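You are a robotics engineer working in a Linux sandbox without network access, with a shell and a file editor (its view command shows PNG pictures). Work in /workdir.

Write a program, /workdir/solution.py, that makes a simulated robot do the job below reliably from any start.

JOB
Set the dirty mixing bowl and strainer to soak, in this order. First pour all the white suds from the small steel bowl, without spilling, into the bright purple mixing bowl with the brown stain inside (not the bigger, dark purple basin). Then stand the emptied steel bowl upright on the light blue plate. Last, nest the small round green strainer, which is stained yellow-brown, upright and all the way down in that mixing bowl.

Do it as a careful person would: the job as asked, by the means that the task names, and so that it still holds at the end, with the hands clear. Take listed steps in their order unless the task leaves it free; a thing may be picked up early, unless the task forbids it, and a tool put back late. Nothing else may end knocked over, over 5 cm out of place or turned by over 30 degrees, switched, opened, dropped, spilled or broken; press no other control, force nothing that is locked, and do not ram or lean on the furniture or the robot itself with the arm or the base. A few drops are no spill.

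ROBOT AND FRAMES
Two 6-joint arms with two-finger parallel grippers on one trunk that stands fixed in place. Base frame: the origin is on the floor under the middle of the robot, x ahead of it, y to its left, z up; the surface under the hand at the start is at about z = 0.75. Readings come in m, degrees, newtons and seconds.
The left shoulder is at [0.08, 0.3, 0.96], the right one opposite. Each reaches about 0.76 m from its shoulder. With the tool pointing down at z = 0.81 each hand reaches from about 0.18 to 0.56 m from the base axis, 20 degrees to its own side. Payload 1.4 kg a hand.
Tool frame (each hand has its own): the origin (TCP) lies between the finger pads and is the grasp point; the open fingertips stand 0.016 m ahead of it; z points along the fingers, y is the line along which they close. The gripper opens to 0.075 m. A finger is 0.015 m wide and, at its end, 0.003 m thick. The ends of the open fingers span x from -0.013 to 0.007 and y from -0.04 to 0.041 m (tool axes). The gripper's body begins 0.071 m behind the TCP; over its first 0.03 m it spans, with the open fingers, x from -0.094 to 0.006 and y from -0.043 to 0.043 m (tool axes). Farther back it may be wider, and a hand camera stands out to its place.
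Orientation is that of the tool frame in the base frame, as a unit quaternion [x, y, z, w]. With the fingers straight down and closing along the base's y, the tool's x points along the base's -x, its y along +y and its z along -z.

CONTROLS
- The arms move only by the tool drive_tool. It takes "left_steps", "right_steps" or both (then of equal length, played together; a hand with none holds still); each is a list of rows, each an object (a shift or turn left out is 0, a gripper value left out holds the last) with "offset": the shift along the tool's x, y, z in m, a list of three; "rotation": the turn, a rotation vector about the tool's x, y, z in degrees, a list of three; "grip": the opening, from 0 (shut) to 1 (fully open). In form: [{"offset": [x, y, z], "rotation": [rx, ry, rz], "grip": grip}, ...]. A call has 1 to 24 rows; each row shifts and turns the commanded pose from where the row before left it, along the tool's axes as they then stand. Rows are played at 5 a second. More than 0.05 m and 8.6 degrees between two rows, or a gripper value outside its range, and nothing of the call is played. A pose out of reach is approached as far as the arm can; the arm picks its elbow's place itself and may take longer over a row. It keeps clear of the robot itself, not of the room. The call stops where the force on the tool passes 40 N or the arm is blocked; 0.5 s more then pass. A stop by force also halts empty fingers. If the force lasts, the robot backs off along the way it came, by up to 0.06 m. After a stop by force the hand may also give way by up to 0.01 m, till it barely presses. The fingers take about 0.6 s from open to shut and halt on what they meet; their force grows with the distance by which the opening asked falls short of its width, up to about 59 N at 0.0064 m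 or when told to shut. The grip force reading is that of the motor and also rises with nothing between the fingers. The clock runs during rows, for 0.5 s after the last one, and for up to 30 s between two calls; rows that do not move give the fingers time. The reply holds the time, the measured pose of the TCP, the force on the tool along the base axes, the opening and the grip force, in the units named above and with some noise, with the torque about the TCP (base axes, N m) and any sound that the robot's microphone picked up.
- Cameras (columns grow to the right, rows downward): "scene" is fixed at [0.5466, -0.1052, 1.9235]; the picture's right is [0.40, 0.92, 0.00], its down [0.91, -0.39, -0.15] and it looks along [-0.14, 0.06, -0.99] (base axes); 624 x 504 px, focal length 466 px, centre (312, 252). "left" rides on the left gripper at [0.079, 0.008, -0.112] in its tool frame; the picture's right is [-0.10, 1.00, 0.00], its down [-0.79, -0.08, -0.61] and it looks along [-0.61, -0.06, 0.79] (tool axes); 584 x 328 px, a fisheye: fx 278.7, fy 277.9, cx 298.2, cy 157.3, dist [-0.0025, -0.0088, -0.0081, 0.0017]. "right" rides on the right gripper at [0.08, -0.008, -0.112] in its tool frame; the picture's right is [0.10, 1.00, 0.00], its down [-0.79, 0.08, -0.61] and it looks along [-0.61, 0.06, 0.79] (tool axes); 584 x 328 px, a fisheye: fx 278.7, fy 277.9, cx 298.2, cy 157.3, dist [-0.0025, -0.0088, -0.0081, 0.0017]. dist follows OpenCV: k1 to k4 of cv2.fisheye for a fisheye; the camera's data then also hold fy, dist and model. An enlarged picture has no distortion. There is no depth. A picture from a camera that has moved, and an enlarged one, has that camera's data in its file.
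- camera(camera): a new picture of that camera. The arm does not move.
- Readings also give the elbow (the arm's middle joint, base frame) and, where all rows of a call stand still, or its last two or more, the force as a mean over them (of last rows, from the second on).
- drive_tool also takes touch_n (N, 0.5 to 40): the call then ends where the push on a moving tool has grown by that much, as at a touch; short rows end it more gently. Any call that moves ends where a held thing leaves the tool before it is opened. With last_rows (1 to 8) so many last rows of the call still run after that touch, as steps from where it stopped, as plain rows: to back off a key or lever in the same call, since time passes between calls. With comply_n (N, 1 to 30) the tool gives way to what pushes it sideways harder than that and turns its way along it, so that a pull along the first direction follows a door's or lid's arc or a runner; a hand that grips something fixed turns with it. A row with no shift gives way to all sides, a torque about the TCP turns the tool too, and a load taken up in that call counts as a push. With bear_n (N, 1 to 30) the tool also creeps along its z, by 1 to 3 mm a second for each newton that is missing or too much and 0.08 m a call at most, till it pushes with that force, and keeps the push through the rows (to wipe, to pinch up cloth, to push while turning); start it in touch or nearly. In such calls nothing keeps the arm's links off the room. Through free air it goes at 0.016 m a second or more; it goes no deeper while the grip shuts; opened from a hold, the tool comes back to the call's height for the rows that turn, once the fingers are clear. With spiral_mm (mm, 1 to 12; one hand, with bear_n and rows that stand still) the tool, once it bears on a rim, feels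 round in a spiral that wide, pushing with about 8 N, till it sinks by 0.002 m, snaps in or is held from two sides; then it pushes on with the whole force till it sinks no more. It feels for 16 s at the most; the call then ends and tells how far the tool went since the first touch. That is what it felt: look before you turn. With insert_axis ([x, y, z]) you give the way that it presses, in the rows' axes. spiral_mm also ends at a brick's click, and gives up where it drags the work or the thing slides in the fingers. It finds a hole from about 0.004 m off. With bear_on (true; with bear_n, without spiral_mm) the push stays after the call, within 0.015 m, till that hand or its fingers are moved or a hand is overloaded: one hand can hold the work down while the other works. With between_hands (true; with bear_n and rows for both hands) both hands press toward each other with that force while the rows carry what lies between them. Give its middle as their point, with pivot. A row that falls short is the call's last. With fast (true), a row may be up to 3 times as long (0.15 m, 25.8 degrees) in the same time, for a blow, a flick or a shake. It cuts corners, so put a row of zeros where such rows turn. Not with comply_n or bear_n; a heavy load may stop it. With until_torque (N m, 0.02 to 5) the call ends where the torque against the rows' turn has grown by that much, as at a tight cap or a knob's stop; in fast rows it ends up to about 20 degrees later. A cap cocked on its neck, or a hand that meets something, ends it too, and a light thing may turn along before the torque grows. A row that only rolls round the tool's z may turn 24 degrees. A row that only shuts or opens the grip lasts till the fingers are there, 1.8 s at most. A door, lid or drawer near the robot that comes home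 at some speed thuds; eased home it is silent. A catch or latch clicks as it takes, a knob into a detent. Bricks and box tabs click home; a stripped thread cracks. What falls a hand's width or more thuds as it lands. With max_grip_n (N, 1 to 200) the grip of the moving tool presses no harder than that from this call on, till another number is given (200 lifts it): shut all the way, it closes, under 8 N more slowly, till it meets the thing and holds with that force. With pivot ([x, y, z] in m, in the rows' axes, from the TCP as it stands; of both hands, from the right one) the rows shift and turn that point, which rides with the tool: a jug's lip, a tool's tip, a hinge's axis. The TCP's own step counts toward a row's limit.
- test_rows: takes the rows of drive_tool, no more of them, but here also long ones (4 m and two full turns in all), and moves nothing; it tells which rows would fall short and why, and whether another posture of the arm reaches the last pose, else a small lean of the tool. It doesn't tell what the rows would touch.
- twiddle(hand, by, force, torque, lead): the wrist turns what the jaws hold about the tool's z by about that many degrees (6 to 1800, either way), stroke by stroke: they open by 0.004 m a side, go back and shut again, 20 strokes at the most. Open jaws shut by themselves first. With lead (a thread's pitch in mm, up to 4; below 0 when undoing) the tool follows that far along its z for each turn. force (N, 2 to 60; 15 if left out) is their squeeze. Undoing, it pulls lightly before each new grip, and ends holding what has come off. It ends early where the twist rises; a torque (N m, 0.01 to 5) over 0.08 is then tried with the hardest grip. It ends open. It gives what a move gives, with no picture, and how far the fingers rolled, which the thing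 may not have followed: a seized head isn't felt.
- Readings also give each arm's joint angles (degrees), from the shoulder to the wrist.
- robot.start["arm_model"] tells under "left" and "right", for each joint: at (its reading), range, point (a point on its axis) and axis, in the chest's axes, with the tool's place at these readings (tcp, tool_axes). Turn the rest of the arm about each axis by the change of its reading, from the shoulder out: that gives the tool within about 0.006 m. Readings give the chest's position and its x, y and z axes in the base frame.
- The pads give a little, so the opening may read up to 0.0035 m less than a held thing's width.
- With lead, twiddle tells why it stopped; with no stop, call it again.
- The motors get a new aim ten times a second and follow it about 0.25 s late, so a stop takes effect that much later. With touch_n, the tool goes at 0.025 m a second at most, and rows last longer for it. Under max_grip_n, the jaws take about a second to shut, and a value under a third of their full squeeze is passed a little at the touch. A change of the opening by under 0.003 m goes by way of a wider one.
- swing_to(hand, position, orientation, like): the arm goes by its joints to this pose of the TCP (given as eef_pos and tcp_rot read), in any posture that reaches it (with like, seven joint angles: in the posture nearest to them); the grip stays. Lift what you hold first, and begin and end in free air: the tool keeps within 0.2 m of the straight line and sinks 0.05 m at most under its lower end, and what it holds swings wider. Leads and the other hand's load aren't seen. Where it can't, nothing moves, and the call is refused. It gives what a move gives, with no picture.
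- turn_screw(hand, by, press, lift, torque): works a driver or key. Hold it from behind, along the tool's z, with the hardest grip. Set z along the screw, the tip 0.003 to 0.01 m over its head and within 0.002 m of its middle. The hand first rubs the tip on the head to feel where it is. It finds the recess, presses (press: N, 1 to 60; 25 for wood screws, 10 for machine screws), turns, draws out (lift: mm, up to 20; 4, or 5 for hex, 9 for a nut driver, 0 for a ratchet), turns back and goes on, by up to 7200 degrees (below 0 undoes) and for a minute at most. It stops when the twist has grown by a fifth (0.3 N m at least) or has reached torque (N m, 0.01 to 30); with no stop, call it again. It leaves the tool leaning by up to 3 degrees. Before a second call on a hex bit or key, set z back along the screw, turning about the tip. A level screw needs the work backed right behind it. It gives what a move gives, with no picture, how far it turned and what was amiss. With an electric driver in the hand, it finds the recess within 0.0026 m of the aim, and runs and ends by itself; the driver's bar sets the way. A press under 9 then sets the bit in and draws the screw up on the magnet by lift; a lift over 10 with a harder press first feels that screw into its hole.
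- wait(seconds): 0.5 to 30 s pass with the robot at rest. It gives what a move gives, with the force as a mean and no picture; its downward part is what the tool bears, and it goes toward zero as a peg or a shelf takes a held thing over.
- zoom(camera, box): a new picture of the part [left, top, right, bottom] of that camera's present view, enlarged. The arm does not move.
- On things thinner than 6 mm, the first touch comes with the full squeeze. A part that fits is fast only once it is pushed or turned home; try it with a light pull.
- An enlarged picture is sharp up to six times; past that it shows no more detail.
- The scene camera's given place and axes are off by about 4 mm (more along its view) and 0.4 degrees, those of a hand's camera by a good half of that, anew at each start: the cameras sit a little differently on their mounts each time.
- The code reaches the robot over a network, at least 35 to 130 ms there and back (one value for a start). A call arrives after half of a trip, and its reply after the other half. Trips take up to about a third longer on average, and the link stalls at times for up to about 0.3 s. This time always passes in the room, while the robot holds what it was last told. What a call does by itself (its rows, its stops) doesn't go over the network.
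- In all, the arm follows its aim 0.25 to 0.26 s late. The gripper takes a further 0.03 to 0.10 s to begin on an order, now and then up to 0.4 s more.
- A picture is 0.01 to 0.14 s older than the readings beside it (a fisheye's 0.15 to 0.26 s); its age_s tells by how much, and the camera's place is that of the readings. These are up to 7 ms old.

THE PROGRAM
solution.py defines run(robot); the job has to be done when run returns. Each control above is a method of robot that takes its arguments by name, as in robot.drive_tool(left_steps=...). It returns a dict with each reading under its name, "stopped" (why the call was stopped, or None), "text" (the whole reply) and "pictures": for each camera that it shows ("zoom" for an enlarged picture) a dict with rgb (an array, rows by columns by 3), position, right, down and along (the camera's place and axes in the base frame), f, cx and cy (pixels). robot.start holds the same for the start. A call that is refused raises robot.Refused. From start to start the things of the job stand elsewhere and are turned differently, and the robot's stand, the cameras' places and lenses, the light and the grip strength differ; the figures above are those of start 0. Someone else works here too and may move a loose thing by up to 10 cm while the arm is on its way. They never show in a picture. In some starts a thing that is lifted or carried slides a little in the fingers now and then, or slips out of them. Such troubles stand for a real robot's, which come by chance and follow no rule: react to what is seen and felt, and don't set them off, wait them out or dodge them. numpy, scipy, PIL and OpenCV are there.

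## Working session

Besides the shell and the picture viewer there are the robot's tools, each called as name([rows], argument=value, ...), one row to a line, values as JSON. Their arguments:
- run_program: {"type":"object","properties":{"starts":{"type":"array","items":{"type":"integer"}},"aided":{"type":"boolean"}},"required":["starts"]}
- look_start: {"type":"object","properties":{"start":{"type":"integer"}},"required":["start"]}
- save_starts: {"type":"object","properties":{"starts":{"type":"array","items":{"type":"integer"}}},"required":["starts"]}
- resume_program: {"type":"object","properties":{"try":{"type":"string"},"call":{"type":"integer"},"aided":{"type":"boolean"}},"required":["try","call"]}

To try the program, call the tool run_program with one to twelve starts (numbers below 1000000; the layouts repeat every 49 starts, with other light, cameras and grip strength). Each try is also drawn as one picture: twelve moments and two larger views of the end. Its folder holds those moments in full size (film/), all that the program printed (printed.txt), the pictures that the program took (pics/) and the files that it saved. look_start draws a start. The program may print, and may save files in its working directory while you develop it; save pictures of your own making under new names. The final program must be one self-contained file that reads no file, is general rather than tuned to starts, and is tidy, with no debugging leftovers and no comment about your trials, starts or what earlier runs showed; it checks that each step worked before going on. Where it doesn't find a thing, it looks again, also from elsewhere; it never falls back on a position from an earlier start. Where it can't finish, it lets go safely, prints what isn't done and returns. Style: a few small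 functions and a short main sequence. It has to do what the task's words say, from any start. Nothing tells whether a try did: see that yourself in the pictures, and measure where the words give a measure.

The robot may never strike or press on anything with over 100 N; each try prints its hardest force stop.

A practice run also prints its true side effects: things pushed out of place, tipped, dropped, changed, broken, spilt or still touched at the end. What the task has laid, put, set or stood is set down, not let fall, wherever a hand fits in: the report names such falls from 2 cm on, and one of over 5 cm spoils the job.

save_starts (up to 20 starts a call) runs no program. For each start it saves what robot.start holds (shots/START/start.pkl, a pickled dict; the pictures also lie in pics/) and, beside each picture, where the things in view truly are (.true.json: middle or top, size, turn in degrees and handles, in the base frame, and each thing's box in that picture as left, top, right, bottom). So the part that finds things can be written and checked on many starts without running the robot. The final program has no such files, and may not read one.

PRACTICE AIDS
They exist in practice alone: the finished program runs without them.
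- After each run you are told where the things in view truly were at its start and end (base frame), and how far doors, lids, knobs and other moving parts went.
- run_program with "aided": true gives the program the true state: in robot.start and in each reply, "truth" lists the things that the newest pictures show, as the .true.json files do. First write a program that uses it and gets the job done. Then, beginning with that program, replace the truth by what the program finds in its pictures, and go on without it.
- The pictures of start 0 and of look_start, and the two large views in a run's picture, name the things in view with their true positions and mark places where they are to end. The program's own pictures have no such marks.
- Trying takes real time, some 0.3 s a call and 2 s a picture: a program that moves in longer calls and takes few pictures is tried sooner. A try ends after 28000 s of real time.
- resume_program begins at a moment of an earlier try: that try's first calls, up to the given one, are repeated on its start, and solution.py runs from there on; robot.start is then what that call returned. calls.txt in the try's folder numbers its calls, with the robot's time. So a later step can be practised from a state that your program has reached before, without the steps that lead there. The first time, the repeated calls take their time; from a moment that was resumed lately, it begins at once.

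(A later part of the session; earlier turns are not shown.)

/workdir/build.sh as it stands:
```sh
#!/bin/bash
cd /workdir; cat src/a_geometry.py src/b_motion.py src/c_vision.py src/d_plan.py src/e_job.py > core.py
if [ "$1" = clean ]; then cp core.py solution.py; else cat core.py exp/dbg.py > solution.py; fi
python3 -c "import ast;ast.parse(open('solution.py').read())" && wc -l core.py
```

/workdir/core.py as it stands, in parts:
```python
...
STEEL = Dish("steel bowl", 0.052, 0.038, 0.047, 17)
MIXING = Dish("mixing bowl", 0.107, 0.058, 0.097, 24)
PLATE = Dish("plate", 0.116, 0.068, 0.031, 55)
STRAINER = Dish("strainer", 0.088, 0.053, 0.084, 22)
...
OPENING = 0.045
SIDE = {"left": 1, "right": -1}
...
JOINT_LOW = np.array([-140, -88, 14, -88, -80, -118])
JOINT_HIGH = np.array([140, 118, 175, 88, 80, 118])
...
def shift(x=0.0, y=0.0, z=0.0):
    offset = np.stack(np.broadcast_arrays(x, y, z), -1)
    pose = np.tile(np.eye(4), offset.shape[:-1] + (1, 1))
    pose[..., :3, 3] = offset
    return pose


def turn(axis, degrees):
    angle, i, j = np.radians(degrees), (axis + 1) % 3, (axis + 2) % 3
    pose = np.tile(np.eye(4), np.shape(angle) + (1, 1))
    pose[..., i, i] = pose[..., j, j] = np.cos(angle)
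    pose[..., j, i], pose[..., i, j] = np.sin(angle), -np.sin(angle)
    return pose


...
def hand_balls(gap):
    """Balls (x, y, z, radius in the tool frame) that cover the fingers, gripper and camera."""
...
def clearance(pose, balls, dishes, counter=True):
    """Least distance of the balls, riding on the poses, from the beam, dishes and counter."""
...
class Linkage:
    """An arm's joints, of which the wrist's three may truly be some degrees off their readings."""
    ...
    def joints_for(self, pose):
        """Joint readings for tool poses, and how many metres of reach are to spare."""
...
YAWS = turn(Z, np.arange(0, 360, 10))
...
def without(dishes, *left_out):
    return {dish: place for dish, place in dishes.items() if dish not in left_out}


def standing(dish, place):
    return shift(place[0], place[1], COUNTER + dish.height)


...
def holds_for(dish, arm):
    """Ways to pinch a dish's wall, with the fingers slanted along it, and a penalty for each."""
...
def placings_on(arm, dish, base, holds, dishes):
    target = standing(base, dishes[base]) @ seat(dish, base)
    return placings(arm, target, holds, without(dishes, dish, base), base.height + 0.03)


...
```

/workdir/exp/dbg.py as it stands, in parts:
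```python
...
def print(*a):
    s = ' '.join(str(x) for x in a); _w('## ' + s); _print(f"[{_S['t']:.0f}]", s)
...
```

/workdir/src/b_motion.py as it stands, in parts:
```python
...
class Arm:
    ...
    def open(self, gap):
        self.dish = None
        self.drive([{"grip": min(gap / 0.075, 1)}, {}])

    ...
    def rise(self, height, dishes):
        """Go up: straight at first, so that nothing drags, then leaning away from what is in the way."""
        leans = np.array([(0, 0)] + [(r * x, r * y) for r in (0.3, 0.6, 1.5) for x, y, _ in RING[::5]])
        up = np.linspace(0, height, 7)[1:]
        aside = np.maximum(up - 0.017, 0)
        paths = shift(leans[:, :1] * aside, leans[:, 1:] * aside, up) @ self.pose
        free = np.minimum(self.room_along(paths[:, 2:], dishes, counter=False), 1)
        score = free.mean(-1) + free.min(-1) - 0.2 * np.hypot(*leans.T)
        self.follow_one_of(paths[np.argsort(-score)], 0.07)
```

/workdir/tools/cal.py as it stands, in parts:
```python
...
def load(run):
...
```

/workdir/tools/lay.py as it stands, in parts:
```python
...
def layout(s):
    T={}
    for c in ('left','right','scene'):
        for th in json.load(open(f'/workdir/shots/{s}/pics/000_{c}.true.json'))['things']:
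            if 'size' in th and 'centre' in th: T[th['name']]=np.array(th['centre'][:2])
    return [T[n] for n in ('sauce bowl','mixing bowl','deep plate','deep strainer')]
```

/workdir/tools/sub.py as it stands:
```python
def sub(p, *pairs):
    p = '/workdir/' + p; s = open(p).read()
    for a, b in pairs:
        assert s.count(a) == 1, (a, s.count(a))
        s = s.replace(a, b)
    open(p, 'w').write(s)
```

```bash
cd /workdir && grep -n "nest_strainer\|##\|sight\|calibrated\|back_off" runs/021_start61/trace.txt | grep -v "search\|TEST" | awk -F: '$1>70' | cut -c1-250 | head -130
```

```text
88: 67   93.5 nest_strainer/take/open l n=2 p=[0.266 0.3   1.077] q=[  0 -60 133  43   0   0] g=0.045 F=1 lag=[ 1  0 -3]/[0 1 0] 
89: 68   98.7 nest_strainer/take l n=23 p=[0.682 0.119 0.862] q=[ -7  58  71  -7 -24 -64] g=0.045 F=7 lag=[ 2 -4 -1]/[0 0 0] 
94: 70   98.7     #23 sight strainer 0.57 d=[ 10.   7. -13.] dn=[ 0. -0.] n=[ 0. -0.] tcp r=139 z=49
95: 70   98.7     calibrated left [-2.5  0.1 -4.6] n=[-0.7  0. ] dz=-7
96: 71  102.2 nest_strainer/take/pinch/move l n=8 p=[0.72  0.111 0.832] q=[ -7  72  52  -3 -23 -64] g=0.045 F=8 lag=[-2 -5 -6]/[0 1 0] 
97: 72  103.4 nest_strainer/take/pinch/move l n=3 p=[0.718 0.11  0.831] q=[ -8  72  52  -2 -23 -65] g=0.045 F=1 lag=[ -4  -3 -10]/[0 2 0] 
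98: 73  104.6 nest_strainer/take/pinch/move l n=3 p=[0.714 0.11  0.825] q=[ -7  71  53  -2 -23 -65] g=0.045 F=1 lag=[-2 -3 -8]/[0 1 0] 
99: 74  104.6     #24 sight strainer 0.54 d=[6. 0. 1.] dn=[ 0. -0.] n=[-1.  0.] tcp r=114 z=10
100: 75  106.7 nest_strainer/take/pinch/move l n=7 p=[0.736 0.099 0.793] q=[ -8  93  14  18 -23 -65] g=0.045 F=2 lag=[10 -7 11]/[ 0 -2  0] str=[0.794, 0.023, 0.792]/0 ['left hand out of reach, approached as far as the arm can: row 6 (row 6: the arm i
101: 76  107.8 nest_strainer/take/pinch/move l n=5 p=[0.748 0.096 0.829] q=[ -9  91  14  15 -22 -65] g=0.045 F=5 lag=[10 -9 -6]/[0 1 0] str=[0.798, 0.019, 0.792]/0 ['left hand out of reach, approached as far as the arm can: row 2 (row 2: the arm is s
102: 77  108.8 nest_strainer/take/pinch/move l n=5 p=[0.734 0.098 0.786] q=[ -9  91  20  15 -22 -66] g=0.045 F=8 lag=[ 24 -12  20]/[ 0 -2 -1] ['left hand out of reach, approached as far as the arm can: row 2 (row 2: the arm is stretched; short by 0.0
103: 78  108.8     #25 sight strainer 0.38 d=[  1.  -4. -24.] dn=[ 5. -1.] n=[ 4. -1.] tcp r=94 z=-11
104: 78  108.8 ## Mishap: the hand does not see the strainer where it should be
105: 79  110.1 back_off/open l n=2 p=[0.737 0.097 0.792] q=[ -9  91  18  15 -22 -66] g=0.045 F=7 lag=[ 21 -11  14]/[ 0 -1  0] 
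106: 81  112.2 back_off l n=7 p=[0.705 0.118 0.841] q=[ -7  66  61  -5 -23 -64] g=0.045 F=15 lag=[ 17  -8 -12]/[ 0  2 -1] 
107: 83  114.3 back_off/rise l n=7 p=[0.701 0.119 0.856] q=[ -7  64  59   1 -23 -65] g=0.045 F=4 lag=[22 -9 13]/[-1 -1 -1] 
113: 88  122.2 nest_strainer/take/open r n=2 p=[ 0.266 -0.3    1.073] q=[  0 -59 133  44   0   0] g=0.045 F=1 lag=[1 0 1]/[0 0 0] 
114: 89  127.3 nest_strainer/take r n=23 p=[ 0.693 -0.066  0.885] q=[ 15  56  73 -12   7  78] g=0.045 F=5 lag=[ 1  5 -2]/[0 0 0] 
119: 91  127.3     #28 sight strainer 0.51 d=[13. 10.  3.] dn=[-3. -1.] n=[-3. -1.] tcp r=145 z=56
120: 91  127.3     calibrated right [ 0.8 -0.7  0.1] n=[-2.3 -0.7] dz=-3
121: 92  131.0 nest_strainer/take/pinch/move r n=9 p=[ 0.727 -0.039  0.852] q=[17 71 53 -8  6 79] g=0.045 F=10 lag=[-1  1 -8]/[0 1 0] 
122: 93  132.2 nest_strainer/take/pinch/move r n=3 p=[ 0.725 -0.041  0.847] q=[16 71 53 -6  6 79] g=0.045 F=4 lag=[-1 -1 -9]/[0 1 0] 
123: 94  132.2     #29 sight strainer 0.53 d=[ 0. -3.  2.] dn=[ 0. -0.] n=[-2. -1.] tcp r=105 z=14
124: 95  134.3 nest_strainer/take/pinch/move r n=6 p=[ 0.756 -0.034  0.841] q=[16 88 20  8  6 79] g=0.045 F=9 lag=[ -4  -3 -19]/[-1  2  0] mix=[0.53, 0.039, 0.798]/0 str=[0.799, 0.021, 0.792]/0 
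125: 96  135.7 nest_strainer/take/pinch/move r n=4 p=[ 0.754 -0.035  0.825] q=[16 92 14 12  6 79] g=0.045 F=1 lag=[ -4  -3 -13]/[-1  1  0] str=[0.801, 0.023, 0.792]/0 
126: 97  136.9 nest_strainer/take/pinch/move r n=3 p=[ 0.753 -0.036  0.828] q=[16 88 21  8  6 80] g=0.045 F=5 lag=[ -3  -2 -10]/[-2  1  1] mix=[0.531, 0.04, 0.799]/1 
127: 98  136.9     #30 sight strainer 0.44 d=[4. 5. 1.] dn=[0. 1.] n=[-2. -0.] tcp r=87 z=-8
128: 99  138.2 nest_strainer/take/pinch/move r n=4 p=[ 0.753 -0.035  0.829] q=[16 90 18 10  6 79] g=0.045 F=3 lag=[ 2  4 -6]/[-1  1  0] mix=[0.531, 0.04, 0.798]/0 ['right hand out of reach, approached as far as the arm can: row 2 (row 2: the arm is s
129:100  139.2 nest_strainer/take/pinch/move r n=3 p=[ 0.753 -0.035  0.829] q=[16 90 17 11  6 79] g=0.045 F=3 lag=[ 8  8 -2]/[-1  1  0] ['right hand out of reach, approached as far as the arm can: row 2 (row 2: the arm is stretched; short by 0.006 m 
130:101  139.9 nest_strainer/take/pinch/move r n=3 p=[ 0.753 -0.034  0.829] q=[16 90 17 11  6 79] g=0.045 F=2 lag=[13 13  1]/[ 0  1 -1] mix=[0.531, 0.04, 0.799]/0 ['right hand out of reach, approached as far as the arm can: row 1 (row 1: the arm is s
131:102  139.9     #31 sight strainer 0.44 d=[0. 3. 0.] dn=[ 0. -0.] n=[-2. -1.] tcp r=88 z=-6
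132:103  141.2 nest_strainer/take/pinch/move r n=4 p=[ 0.753 -0.034  0.829] q=[16 90 16 11  6 79] g=0.045 F=1 lag=[19 20  5]/[ 0  1 -1] ['right hand out of reach, approached as far as the arm can: row 2 (row 2: the arm is stretched; short by 0.006 m 
133:104  142.2 nest_strainer/take/pinch/move r n=4 p=[ 0.753 -0.034  0.829] q=[16 92 14 12  6 79] g=0.045 F=1 lag=[25 26 10]/[-1  1  0] mix=[0.531, 0.04, 0.798]/0 ['right hand out of reach, approached as far as the arm can: row 2 (row 2: the arm is s
134:105  143.2 nest_strainer/take/pinch/move r n=4 p=[ 0.753 -0.034  0.828] q=[16 92 14 13  6 80] g=0.045 F=2 lag=[31 33 15]/[-1  0  0] ['right hand out of reach, approached as far as the arm can: row 2 (row 2: the arm is stretched; short by 0.006 m 
135:106  143.2     #32 sight strainer 0.44 d=[ 3. -0. -0.] dn=[-0.  0.] n=[-2. -0.] tcp r=89 z=-7
136:106  143.2 ## Mishap: the fingers did not get to the strainer
137:107  144.5 back_off/open r n=2 p=[ 0.753 -0.034  0.828] q=[16 91 16 11  6 80] g=0.045 F=1 lag=[31 33 15]/[-1  0  0] 
138:109  146.6 back_off r n=7 p=[ 0.706 -0.047  0.832] q=[16 67 61 -8  6 79] g=0.045 F=6 lag=[37 30 36]/[ 0 -2  0] mix=[0.53, 0.04, 0.799]/0 
139:111  148.7 back_off/rise r n=7 p=[ 0.697 -0.052  0.88 ] q=[16 59 67 -7  6 79] g=0.045 F=6 lag=[33 28 27]/[ 0 -1  0] 
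147:119  161.5 nest_strainer/take/open l n=2 p=[0.19  0.458 1.068] q=[ 50 -59 133  44   0   1] g=0.045 F=2 lag=[23 -3  0]/[0 1 0] 
148:120  166.9 nest_strainer/take l n=24 p=[0.686 0.196 0.948] q=[ -4  42  78   0  -8 -62] g=0.045 F=7 lag=[ 21 -11  -4]/[-1  0 -1] 
149:121  169.1 nest_strainer/take l n=8 p=[0.698 0.089 0.866] q=[-12  59  69  -8  -9 -73] g=0.045 F=6 lag=[ 19 -11  -3]/[-1  0 -1] 
154:123  169.1     #35 sight strainer 0.55 d=[ 3.  7. -5.] dn=[-0. -0.] n=[-0. -0.] tcp r=132 z=51
155:123  169.1     calibrated left [-2.8  0.1 -4.7] n=[-0.5  0.1] dz=-3
156:124  172.9 nest_strainer/take/pinch/move l n=8 p=[0.724 0.082 0.834] q=[-13  69  57  -7  -9 -73] g=0.045 F=8 lag=[ 17 -11  -8]/[ 0  1 -1] 
157:125  174.1 nest_strainer/take/pinch/move l n=3 p=[0.722 0.082 0.829] q=[-13  69  57  -6  -9 -72] g=0.045 F=4 lag=[ 17 -10  -9]/[ 0  1 -1] 
158:126  174.1     #36 sight strainer 0.53 d=[ 1. -1.  1.] dn=[-0. -0.] n=[-1. -0.] tcp r=109 z=13
159:127  176.4 nest_strainer/take/pinch/move l n=7 p=[0.746 0.072 0.789] q=[-13  89  24  10  -9 -73] g=0.045 F=13 lag=[ 22 -12  15]/[-1 -2  0] str=[0.821, 0.011, 0.792]/0 
160:128  178.0 nest_strainer/take/pinch/move l n=5 p=[0.754 0.071 0.82 ] q=[-13  84  29   5  -9 -73] g=0.045 F=2 lag=[ 19 -12   8]/[0 0 0] 
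161:129  179.4 nest_strainer/take/pinch/move l n=3 p=[0.752 0.069 0.818] q=[-13  85  27   8  -9 -73] g=0.045 F=9 lag=[ 19 -11   4]/[0 0 0] 
162:130  179.4     #37 sight strainer 0.48 d=[ 12. -18.   4.] dn=[ 1. -0.] n=[-0. -0.] tcp r=99 z=-4
163:131  180.7 nest_strainer/take/pinch/move l n=5 p=[0.752 0.065 0.81 ] q=[-14  91  17  14  -9 -73] g=0.045 F=3 lag=[ 31 -24  13]/[-1 -1  0] ['left hand out of reach, approached as far as the arm can: row 2 (row 2: the arm is stretched; short by 0.0
164:132  181.7 nest_strainer/take/pinch/move l n=5 p=[0.761 0.061 0.847] q=[-14  89  14  13  -8 -73] g=0.045 F=5 lag=[ 33 -33 -16]/[0 2 0] ['left hand out of reach, approached as far as the arm can: row 2 (row 2: the arm is stretched; short by 0.008 
165:133  182.7 nest_strainer/take/pinch/move l n=6 p=[0.76  0.059 0.839] q=[-14  89  16  12  -8 -73] g=0.045 F=6 lag=[ 36 -40 -37]/[1 4 0] ['left hand out of reach, approached as far as the arm can: row 2 (row 2: the arm is stretched; short by 0.007 
166:134  182.7     #38 sight strainer 0.10 d=[2. 1. 5.] dn=[ 0. -0.] n=[ 0. -1.] tcp r=88 z=13
167:134  182.7 ## Mishap: the hand does not see the strainer where it should be
168:135  184.0 back_off/open l n=2 p=[0.758 0.06  0.836] q=[-14  90  14  14  -8 -73] g=0.045 F=4 lag=[ 38 -41 -35]/[1 4 0] str=[0.826, 0.007, 0.792]/0 
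169:137  186.1 back_off l n=7 p=[0.707 0.077 0.828] q=[-14  66  64  -9  -8 -73] g=0.045 F=8 lag=[ 49 -41  -2]/[0 1 0] 
170:139  188.4 back_off/rise l n=8 p=[0.727 0.105 0.871] q=[-10  65  55   0 -11 -72] g=0.045 F=3 lag=[ 47 -39  -5]/[0 1 0] 
177:145  198.3 nest_strainer/take/open r n=2 p=[ 0.193 -0.461  1.076] q=[-52 -58 132  43   2  -1] g=0.045 F=2 lag=[32 29 16]/[1 1 0] 
178:146  203.7 nest_strainer/take r n=24 p=[ 0.687 -0.183  0.97 ] q=[ 6 40 80 -2  3 74] g=0.045 F=6 lag=[38 32 18]/[1 0 0] 
179:147  206.1 nest_strainer/take r n=9 p=[ 0.699 -0.049  0.882] q=[ 17  58  70 -11   3  89] g=0.045 F=7 lag=[35 32 17]/[1 0 0] 
184:149  206.1     #41 sight strainer 0.58 d=[10.  7. -1.] dn=[-2. -1.] n=[-2. -1.] tcp r=146 z=50
185:149  206.1     calibrated right [ 1.  -0.8 -0.1] n=[-1.8 -0.8] dz=-2
186:150  209.8 nest_strainer/take/pinch/move r n=8 p=[ 0.735 -0.031  0.854] q=[18 73 49 -5  3 89] g=0.045 F=9 lag=[34 31 11]/[ 0  1 -1] 
187:151  211.0 nest_strainer/take/pinch/move r n=3 p=[ 0.734 -0.032  0.85 ] q=[18 73 48 -3  3 89] g=0.045 F=9 lag=[33 30 10]/[0 1 0] 
188:152  211.0     #42 sight strainer 0.55 d=[-2.  1.  1.] dn=[-0.  0.] n=[-2. -0.] tcp r=106 z=16
189:153  212.9 nest_strainer/take/pinch/move r n=6 p=[ 0.753 -0.025  0.824] q=[18 90 18 11  3 89] g=0.045 F=5 lag=[40 34 17]/[1 0 0] ['right hand out of reach, approached as far as the arm can: row 5 (row 5: the arm is stretched; short by 0.005 m and
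190:154  213.9 nest_strainer/take/pinch/move r n=4 p=[ 0.752 -0.025  0.817] q=[18 93 14 13  2 89] g=0.045 F=2 lag=[48 38 33]/[ 1 -2  0] ['right hand out of reach, approached as far as the arm can: row 2 (row 2: the arm is stretched; short by 0.007 m 
191:155  214.9 nest_strainer/take/pinch/move r n=5 p=[ 0.754 -0.024  0.824] q=[18 91 17 10  2 89] g=0.045 F=3 lag=[53 40 41]/[ 1 -2  0] ['right hand out of reach, approached as far as the arm can: row 2 (row 2: the arm is stretched; short by 0.005 m 
192:156  214.9     #43 sight strainer 0.42 d=[4. 1. 6.] dn=[-0. -0.] n=[-2. -1.] tcp r=89 z=-16
193:157  216.2 nest_strainer/take/pinch/move r n=4 p=[ 0.755 -0.023  0.831] q=[18 90 17 11  2 89] g=0.045 F=3 lag=[62 43 48]/[ 1 -2  0] ['right hand out of reach, approached as far as the arm can: row 2 (row 2: the arm is stretched; short by 0.009 m 
194:158  217.1 nest_strainer/take/pinch/move r n=4 p=[ 0.755 -0.023  0.831] q=[18 90 17 11  2 89] g=0.045 F=2 lag=[71 47 54]/[ 1 -2  0] ['right hand out of reach, approached as far as the arm can: row 1 (row 1: the arm is stretched; short by 0.003 m 
195:159  218.1 nest_strainer/take/pinch/move r n=4 p=[ 0.754 -0.023  0.83 ] q=[18 92 14 13  2 89] g=0.045 F=1 lag=[81 50 62]/[ 1 -2  0] ['right hand out of reach, approached as far as the arm can: row 2 (row 2: the arm is stretched; short by 0.005 m 
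196:160  218.1     #44 sight strainer 0.51 d=[ -2.  -1. -12.] dn=[1. 0.] n=[-1. -1.] tcp r=87 z=1
197:161  219.3 nest_strainer/take/pinch/move r n=4 p=[ 0.752 -0.024  0.823] q=[18 92 14 13  2 89] g=0.045 F=1 lag=[91 53 66]/[ 1 -3  0] ['right hand out of reach, approached as far as the arm can: row 2 (row 2: the arm is stretched; short by 0.004 m 
198:162  220.4 nest_strainer/take/pinch/move r n=4 p=[ 0.753 -0.024  0.819] q=[18 92 15 11  2 89] g=0.0451 F=4 lag=[101  56  75]/[ 1 -3  0] str=[0.826, 0.007, 0.793]/1 ['right hand out of reach, approached as far as the arm can: row 2 (row 2: the arm
199:163  221.4 nest_strainer/take/pinch/move r n=4 p=[ 0.754 -0.024  0.826] q=[18 92 14 12  2 89] g=0.045 F=3 lag=[108  59  76]/[ 1 -3  0] str=[0.826, 0.007, 0.792]/0 ['right hand out of reach, approached as far as the arm can: row 2 (row 2: the arm 
200:164  221.4     #45 sight strainer 0.43 d=[ 1.  0. 10.] dn=[-1. -0.] n=[-2. -1.] tcp r=88 z=-12
201:164  221.4 ## Mishap: the fingers did not get to the strainer
202:165  222.7 back_off/open r n=2 p=[ 0.754 -0.024  0.826] q=[18 92 14 12  2 89] g=0.045 F=3 lag=[108  59  76]/[ 1 -3  0] 
203:167  224.8 back_off r n=7 p=[ 0.713 -0.037  0.848] q=[18 67 61 -8  2 89] g=0.045 F=8 lag=[107  57  76]/[ 1 -4  0] str=[0.824, 0.006, 0.792]/0 
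204:169  226.9 back_off/rise r n=7 p=[ 0.712 -0.037  0.889] q=[18 62 61 -4  2 89] g=0.045 F=3 lag=[106  57  75]/[ 1 -3  0] 
212:177  242.2 nest_strainer/take/open r n=2 p=[ 0.023 -0.505  1.073] q=[-102  -58  132   43    3    0] g=0.045 F=2 lag=[99 52 26]/[ 1 -2  0] 
213:178  247.6 nest_strainer/take r n=24 p=[ 0.523 -0.565  1.061] q=[-30  13  94  12  14 -61] g=0.045 F=5 lag=[106  54  48]/[ 0 -3  1] 
214:179  252.6 nest_strainer/take r n=22 p=[ 0.72  -0.088  0.885] q=[  16   58   69   -9   22 -101] g=0.045 F=10 lag=[105  59  58]/[ 1 -2  1] 
219:181  252.6     #48 sight strainer 0.57 d=[ 1. 13. -0.] dn=[-1. -0.] n=[-1. -0.] tcp r=143 z=48
220:181  252.6     calibrated right [ 1.  -1.5  0.4] n=[-0.7 -0.3] dz=-1
221:182  256.2 nest_strainer/take/pinch/move r n=8 p=[ 0.742 -0.058  0.856] q=[  18   69   55   -7   20 -100] g=0.045 F=8 lag=[105  58  53]/[ 1 -1  0] 
222:183  257.4 nest_strainer/take/pinch/move r n=3 p=[ 0.742 -0.058  0.853] q=[  18   70   55   -6   20 -100] g=0.045 F=2 lag=[104  57  51]/[ 0 -1  0] 
223:184  258.6 nest_strainer/take/pinch/move r n=3 p=[ 0.74  -0.06   0.848] q=[ 18  70  54  -5  20 -99] g=0.045 F=3 lag=[104  57  54]/[ 0 -2  0] 
224:185  258.6     #49 sight strainer 0.46 d=[-1.  4.  1.] dn=[-0. -0.] n=[-1. -1.] tcp r=112 z=12
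225:186  260.9 nest_strainer/take/pinch/move r n=7 p=[ 0.763 -0.038  0.834] q=[ 20  85  28   6  18 -99] g=0.045 F=11 lag=[105  59  54]/[ 0 -1  0] str=[0.825, 0.006, 0.792]/0 
226:187  260.9     #50 sight strainer 0.46 d=[0. 2. 0.] dn=[ 0. -1.] n=[-1. -1.] tcp r=82 z=-2
227:188  262.6 nest_strainer/take/pinch/move r n=3 p=[ 0.764 -0.033  0.833] q=[ 20  88  22  10  18 -98] g=0.045 F=9 lag=[105  58  55]/[ 0 -1  0] str=[0.826, 0.007, 0.792]/0 
228:189  262.6     #51 sight strainer 0.41 d=[2. 2. 0.] dn=[ 0. -0.] n=[-1. -1.] tcp r=81 z=-4
229:189  262.6 ## Mishap: the hand does not see the strainer where it should be
230:190  264.0 back_off/open r n=2 p=[ 0.764 -0.033  0.833] q=[ 20  88  21  10  18 -98] g=0.045 F=8 lag=[105  58  55]/[ 0 -1  0] 
231:192  266.0 back_off r n=7 p=[ 0.726 -0.058  0.835] q=[ 19  68  60  -6  18 -99] g=0.045 F=12 lag=[108  55  76]/[ 1 -3  0] str=[0.825, 0.007, 0.792]/0 
232:194  268.4 back_off/rise r n=8 p=[ 0.742 -0.089  0.875] q=[  16   65   56    1   21 -101] g=0.045 F=5 lag=[108  56  76]/[ 1 -3  1] 
239:200  281.3 nest_strainer/take/open r n=2 p=[ 0.027 -0.512  1.071] q=[-100  -57  133   42    1    1] g=0.045 F=2 lag=[99 53 27]/[ 1 -3  0] 
240:201  286.7 nest_strainer/take r n=24 p=[ 0.53  -0.562  1.063] q=[-29  14  93  12  14 -61] g=0.045 F=6 lag=[102  52  51]/[ 0 -3  1] 
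241:202  291.7 nest_strainer/take r n=22 p=[ 0.728 -0.092  0.896] q=[  15   59   67   -7   22 -101] g=0.045 F=7 lag=[103  59  57]/[ 1 -2  1] 
246:204  291.7     #54 sight strainer 0.61 d=[ 3. 15. -2.] dn=[-1. -0.] n=[-1. -0.] tcp r=143 z=61
247:204  291.7     calibrated right [ 1.  -1.6  0.6] n=[-1.  -0.2] dz=-2
248:205  295.8 nest_strainer/take/pinch/move r n=10 p=[ 0.742 -0.055  0.852] q=[  18   70   55   -8   20 -100] g=0.045 F=8 lag=[105  59  55]/[ 1 -2  0] 
249:206  297.0 nest_strainer/take/pinch/move r n=3 p=[ 0.742 -0.055  0.848] q=[ 19  71  55  -8  20 -99] g=0.045 F=8 lag=[105  58  56]/[ 0 -1  0] 
250:207  297.0     #55 sight strainer 0.49 d=[-1.  4.  1.] dn=[-0. -1.] n=[-1. -1.] tcp r=111 z=14
251:208  299.3 nest_strainer/take/pinch/move r n=7 p=[ 0.765 -0.033  0.831] q=[ 20  87  26   5  19 -99] g=0.045 F=11 lag=[105  59  58]/[ 1 -1  0] str=[0.828, 0.009, 0.792]/0 
252:209  299.3     #56 sight strainer 0.37 d=[4. 3. 7.] dn=[-0. -1.] n=[-1. -2.] tcp r=85 z=-11
253:209  299.3 ## Mishap: the hand does not see the strainer where it should be
254:210  300.6 back_off/open r n=2 p=[ 0.765 -0.033  0.832] q=[ 20  87  26   5  19 -99] g=0.045 F=10 lag=[105  59  57]/[ 1 -1  0] 
255:212  302.7 back_off r n=7 p=[ 0.725 -0.058  0.835] q=[ 19  68  62 -10  19 -99] g=0.045 F=13 lag=[110  55  76]/[ 1 -4  0] str=[0.824, 0.008, 0.792]/0 
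256:214  305.0 back_off/rise r n=8 p=[ 0.744 -0.088  0.875] q=[  15   65   57   -3   22 -100] g=0.045 F=8 lag=[107  55  76]/[ 1 -3  1] 
264:222  318.5 nest_strainer/take/open r n=2 p=[ 0.271 -0.305  1.077] q=[ -4 -58 133  42   5  -3] g=0.045 F=3 lag=[97 52 39]/[ 1 -1  0] 
265:223  323.9 nest_strainer/take r n=24 p=[ 0.717 -0.1    0.895] q=[ 15  56  71  -7  22 -99] g=0.045 F=5 lag=[104  59  57]/[ 1 -2  1] 
266:224  324.9 nest_strainer/take r n=2 p=[ 0.72  -0.091  0.883] q=[  16   58   70   -9   22 -101] g=0.045 F=11 lag=[104  59  57]/[ 1 -2  1] 
271:226  324.9     #59 sight strainer 0.58 d=[ 3. 17. -3.] dn=[-1. -1.] n=[-1. -1.] tcp r=149 z=49
272:226  324.9     calibrated right [ 1.  -1.9  0.8] n=[-1.  -0.6] dz=-3
273:227  328.8 nest_strainer/take/pinch/move r n=9 p=[ 0.742 -0.053  0.851] q=[  18   71   54   -6   21 -101] g=0.045 F=16 lag=[104  58  55]/[ 0 -1  0] 
274:228  330.0 nest_strainer/take/pinch/move r n=3 p=[ 0.743 -0.054  0.849] q=[  19   71   53   -5   20 -100] g=0.045 F=6 lag=[104  58  54]/[ 0 -1  0] 
275:229  330.0     #60 sight strainer 0.50 d=[-2.  3.  1.] dn=[-0. -1.] n=[-1. -1.] tcp r=108 z=15
276:230  332.3 nest_strainer/take/pinch/move r n=7 p=[ 0.763 -0.033  0.829] q=[ 20  86  26   6  19 -99] g=0.045 F=12 lag=[105  58  57]/[ 0 -1  0] str=[0.825, 0.008, 0.792]/0 
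277:231  333.5 nest_strainer/take/pinch/move r n=3 p=[ 0.765 -0.032  0.833] q=[ 20  88  21   9  19 -99] g=0.045 F=6 lag=[104  58  56]/[ 0 -1  0] str=[0.826, 0.009, 0.792]/0 
278:232  333.5     #61 sight strainer 0.44 d=[4. 2. 1.] dn=[1. 0.] n=[-1. -1.] tcp r=81 z=-4
279:233  335.3 nest_strainer/take/pinch/shut r n=2 p=[ 0.762 -0.034  0.821] q=[ 20  89  22   9  18 -99] g=0.0035 F=5 lag=[107  59  68]/[ 1 -3  0] str=[0.826, 0.017, 0.838]/38 
280:235  337.4 nest_strainer/take/rise r n=7 p=[ 0.751 -0.043  0.856] q=[ 20  76  39   6  19 -99] g=0.0035 F=12 lag=[108  53  78]/[ 1 -4  0] str=[0.816, 0.013, 0.87]/37 
282:238  340.8 nest_strainer/take/rise r n=12 p=[ 0.714 -0.065  0.936] q=[ 19  55  61   6  19 -99] g=0.0035 F=8 lag=[104  53  80]/[ 1 -4  1] str=[0.779, -0.01, 0.949]/36 
284:241  344.2 nest_strainer/set_down/travel r n=12 p=[ 0.456 -0.012  0.967] q=[ 41  29  75  52   0 -77] g=0.0035 F=4 lag=[103  54  60]/[ 1 -3  0] str=[0.525, 0.029, 0.928]/1 
290:243  344.2     #64 sight mixing bowl 0.26 d=[ 2. -2. -1.] dn=[-0. -0.] n=[-0. -0.] tcp r=9 z=128
```

```bash
cd /workdir && python3 - <<'EOF'
import sys; sys.path.insert(0,'tools')
from sub import sub
sub('src/b_motion.py',
('''        """Go up: straight at first, so that nothing drags, then leaning away from what is in the way."""''',
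 '''        """Go up, leaning away from what is in the way; with a load straight at first, so as not to drag it."""'''),
("        aside = np.maximum(up - 0.017, 0)\n","        aside = np.maximum(up - 0.017, 0) if self.dish else up\n"))
EOF
./build.sh; cat tools/feas5.py; ls shots/12 shots/12/pics; python3 - <<'EOF'
import json,glob
import numpy as np
o=[]
for s in range(49):
    f=[x for x in glob.glob(f'/workdir/shots/{s}/**/*scene*.true.json',recursive=True)][0]
    t=json.load(open(f))
    t=t if isinstance(t,list) else t.get('things',t)
    for x in t:
        if x['name']=='deep strainer':
            c=x.get('centre') or x.get('middle')
            o.append((round(min(np.hypot(c[0]-.08,c[1]-.3),np.hypot(c[0]-.08,c[1]+.3)),3),s,c[:2]))
print(sorted(o)[::-1])
EOF
```

```text
824 core.py
import sys; sys.path.insert(0, '/workdir'); sys.path.insert(0, '/workdir/tools')
from core import *
from lay import layout
from multiprocessing import Pool
class A:
    def __init__(s,h): s.hand=h; s.linkage=Linkage(h)
def one(s):
    arms=[A(h) for h in SIDE]
    L = layout(s); D = dict(zip((STEEL, MIXING, PLATE, STRAINER), [np.array(p[:2]) for p in (L.values() if isinstance(L, dict) else L)]))
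    arm, hold, grasp = grasps(arms, STEEL, D, lambda h, H: pours(h, H, D, POUR_TILTS[::4])[1].max(-1), np.array([0]))[0]
    P = standing(STEEL, D[STEEL]) @ grasp
    paths, (sc,) = pours(arm, hold[None], D, POUR_TILTS); T=paths[np.argmax(sc)] @ hold; q,sp = arm.linkage.joints_for(T)
    lim=np.minimum(q-JOINT_LOW,JOINT_HIGH-q).min()
    return s,arm.hand[0],arm.linkage.arm_room(P),sc.max(),1000*sp.min(),lim,arm.linkage.room(T,without(D,STEEL)).min()
R=Pool(2).map(one, range(49))
for r in R: print("%2d %s grasp %.1f pour %.2f spare %.0f lim %.0f room %.2f"%r)
print(np.percentile([r[2:] for r in R],[0,10,50],axis=0).round(2))
shots/12:
pics
start.pkl

shots/12/pics:
000_left.json
000_left.png
000_left.true.json
000_right.json
000_right.png
000_right.true.json
000_scene.json
000_scene.png
000_scene.true.json
[(np.float64(0.75), 34, [0.774, 0.016]), (np.float64(0.745), 12, [0.777, 0.037]), (np.float64(0.744), 30, [0.772, 0.026]), (np.float64(0.739), 7, [0.761, -0.013]), (np.float64(0.736), 8, [0.767, -0.035]), (np.float64(0.732), 5, [0.754, 0.014]), (np.float64(0.73), 28, [0.749, 0.008]), (np.float64(0.727), 47, [0.744, -0.005]), (np.float64(0.723), 10, [0.758, 0.05]), (np.float64(0.72), 17, [0.743, 0.019]), (np.float64(0.719), 9, [0.736, -0.006]), (np.float64(0.718), 39, [0.735, 0.006]), (np.float64(0.718), 29, [0.756, -0.058]), (np.float64(0.716), 44, [0.745, 0.035]), (np.float64(0.714), 14, [0.728, 0.0]), (np.float64(0.708), 2, [0.722, -0.001]), (np.float64(0.706), 36, [0.736, -0.04]), (np.float64(0.703), 43, [0.727, -0.026]), (np.float64(0.702), 46, [0.725, 0.024]), (np.float64(0.702), 32, [0.728, -0.029]), (np.float64(0.702), 6, [0.736, 0.05]), (np.float64(0.701), 26, [0.737, -0.056]), (np.float64(0.698), 0, [0.726, -0.035]), (np.float64(0.695), 24, [0.741, 0.085]), (np.float64(0.693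), 31, [0.716, 0.025]), (np.float64(0.692), 42, [0.71, -0.014]), (np.float64(0.692), 18, [0.731, -0.065]), (np.float64(0.691), 3, [0.716, -0.029]), (np.float64(0.69), 19, [0.72, 0.041]), (np.float64(0.689), 4, [0.7, 0.0]), (np.float64(0.688), 38, [0.718, 0.042]), (np.float64(0.688), 20, [0.72, 0.047]), (np.float64(0.686), 27, [0.711, -0.031]), (np.float64(0.682), 22, [0.728, -0.086]), (np.float64(0.681), 15, [0.731, 0.099]), (np.float64(0.677), 23, [0.706, -0.043]), (np.float64(0.672), 11, [0.69, -0.017]), (np.float64(0.669), 35, [0.713, -0.084]), (np.float64(0.664), 13, [0.714, -0.104]), (np.float64(0.663), 33, [0.699, -0.062]), (np.float64(0.658), 40, [0.68, 0.03]), (np.float64(0.645), 48, [0.699, 0.12]), (np.float64(0.639), 25, [0.68, 0.08]), (np.float64(0.639), 21, [0.68, 0.08]), (np.float64(0.639), 1, [0.68, 0.08]), (np.float64(0.501), 41, [0.573, -0.389]), (np.float64(0.497), 45, [0.535, 0.501]), (np.float64(0.466), 37, [0.496, 0.51]), (np.float64(0.454), 16, [0.503, 0.465])]
```

```bash
cd /workdir && cat tools/lay.py | head -20; cat > tools/feas6.py <<'EOF'
import sys; sys.path.insert(0, '/workdir'); sys.path.insert(0, '/workdir/tools')
from core import *
from lay import layout
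from multiprocessing import Pool
class A:
    def __init__(s,h): s.hand=h; s.linkage=Linkage(h); s.offset=np.eye(4)
def one(s):
    arms=[A(h) for h in SIDE]
    L = layout(s); D = dict(zip((STEEL, MIXING, PLATE, STRAINER), [np.array(p[:2]) for p in (L.values() if isinstance(L, dict) else L)]))
    D[STEEL]=D[PLATE]
    out=f'start {s} {D[STRAINER]}\n'
    tips=np.array([0,10,20,30,40,50])
    for arm in arms:
        holds,pen=holds_for(STRAINER,arm)
        flatter = shift(STRAINER.radius) @ turn(Y, tips) @ shift(-STRAINER.radius)
        grasp = YAWS[:, None] @ flatter @ holds[:, None, None] @ shift(z=0.0001 * tips)
        P=standing(STRAINER,D[STRAINER])@grasp
        steps=np.array([P,P@shift(z=-.06)])
        q,sp=arm.linkage.joints_for(P)
        balls=hand_balls(OPENING)
        cl=clearance(steps,balls[balls[:,2]<-.03],without(D,STRAINER)).min(0)
        lim=np.minimum(q-JOINT_LOW,JOINT_HIGH-q).min(-1)
        later=placings_on(arm,STRAINER,MIXING,holds,D)[1].max(-1)
        for hi in range(6):
            row=[]
            for ti in range(len(tips)):
                ok=(cl[hi,:,ti]>.02)&(lim[hi,:,ti]>10)
                k=np.argmax(np.where(ok,sp[hi,:,ti],-9))
                row.append(f'{1000*sp[hi,k,ti]:4.0f}/{1000*cl[hi,k,ti]:3.0f}' if ok.any() else '    -   ')
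            out+=f'  {arm.hand[0]} h{hi} later {later[hi]:.2f} '+' '.join(row)+'\n'
    return out
for r in Pool(2).map(one,[int(a) for a in sys.argv[1:]]): print(r)
EOF
python3 tools/feas6.py 34 12 30 8 0
```

```text
import json,numpy as np
def layout(s):
    T={}
    for c in ('left','right','scene'):
        for th in json.load(open(f'/workdir/shots/{s}/pics/000_{c}.true.json'))['things']:
            if 'size' in th and 'centre' in th: T[th['name']]=np.array(th['centre'][:2])
    return [T[n] for n in ('sauce bowl','mixing bowl','deep plate','deep strainer')]
start 34 [0.774 0.016]
  l h0 later 1.07     -        -      11/ 31   27/ 29   25/ 45   35/ 41
  l h1 later 1.06     -        -      12/ 49   41/ 33   44/ 26   32/ 41
  l h2 later 1.07     -        -      11/ 24   33/ 20   28/ 44   36/ 39
  l h3 later 1.07     -        -      12/ 31   41/ 22   59/ 42   72/ 41
  l h4 later 1.07     -        -      12/ 31   41/ 25   62/ 23   71/ 41
  l h5 later 1.07     -        -      17/ 27   44/ 21   58/ 37   71/ 36
  r h0 later 1.07     -        -        -        -        -        -   
  r h1 later 1.07     -        -        -        -        -        -   
  r h2 later 1.07     -        -        -        -        -        -   
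  r h3 later 1.07     -        -        -        -        -        -   
  r h4 later 1.07     -        -        -        -        -        -   
  r h5 later 1.07     -        -        -        -        -        -   

start 12 [0.777 0.037]
  l h0 later 1.07     -        -       2/ 25    7/ 29     -        -   
  l h1 later 1.07     -        -        -        -      20/ 30     -   
  l h2 later 1.07     -        -      14/ 23     -        -        -   
  l h3 later 1.07     -        -        -        -        -        -   
  l h4 later 1.07     -        -        -        -        -        -   
  l h5 later 1.07     -        -        -        -        -        -   
  r h0 later 1.07     -        -        -        -        -        -   
  r h1 later 1.06     -        -        -        -       6/ 28     -   
  r h2 later 1.07     -        -        -        -        -        -   
  r h3 later 1.07     -        -        -        -        -        -   
  r h4 later 1.05     -        -        -        -        -      19/ 20
  r h5 later 1.07     -        -        -        -        -        -   

start 30 [0.772 0.026]
  l h0 later 1.07     -        -      16/ 24   10/ 20     -        -   
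  l h1 later 1.07     -        -      18/ 27   27/ 33     -        -   
  l h2 later 1.07     -        -        -        -       2/ 22     -   
  l h3 later 1.07     -        -        -        -        -        -   
  l h4 later 1.07     -        -        -        -        -      61/ 23
  l h5 later 1.07     -        -      22/ 21   20/ 24     -      32/ 39
  r h0 later 1.07     -        -        -        -        -        -   
  r h1 later 1.07     -        -        -      24/ 26   13/ 21     -   
  r h2 later 1.07     -        -        -        -        -        -   
  r h3 later 1.07     -        -        -      11/ 37   34/ 32   48/ 33
  r h4 later 1.07     -        -        -        -      35/ 40   48/ 41
  r h5 later 1.07     -        -        -       9/ 35   32/ 27   47/ 25

start 8 [ 0.767 -0.035]
  l h0 later 1.07     -        -        -        -      20/ 23     -   
  l h1 later 1.07     -        -        -        -      16/ 28     -   
  l h2 later 1.07     -        -        -        -        -        -   
  l h3 later 1.07     -        -        -        -        -        -   
  l h4 later 1.07     -        -        -        -        -        -   
  l h5 later 1.07     -        -        -        -        -        -   
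  r h0 later 1.07     -        -      12/ 33   39/ 22     -        -   
  r h1 later 1.07     -        -       5/ 21    9/ 39   30/ 24     -   
  r h2 later 1.07     -        -      23/ 25   45/ 23     -        -   
  r h3 later 1.07     -        -        -        -        -        -   
  r h4 later 1.07     -        -        -        -        -        -   
  r h5 later 1.07     -        -        -        -        -        -   

start 0 [ 0.726 -0.035]
  l h0 later 1.07     -        -      29/ 27   40/ 24     -        -   
  l h1 later 1.07     -        -      25/ 20   34/ 36   55/ 28     -   
  l h2 later 1.07     -        -        -        -        -        -   
  l h3 later 1.07     -        -        -        -        -        -   
  l h4 later 1.07     -        -        -        -        -        -   
  l h5 later 1.07     -        -        -        -        -        -   
  r h0 later 1.07     -      26/ 33   61/ 28   78/ 23    5/ 47   15/ 41
  r h1 later 1.07     -      24/ 23   59/ 22   74/ 38   95/ 27   11/ 41
  r h2 later 1.07     -        -        -       4/ 42   13/ 43   18/ 39
  r h3 later 1.07     -        -        -        -        -        -   
  r h4 later 1.07     -        -        -        -        -        -   
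  r h5 later 1.07     -        -        -        -        -      79/ 35
```

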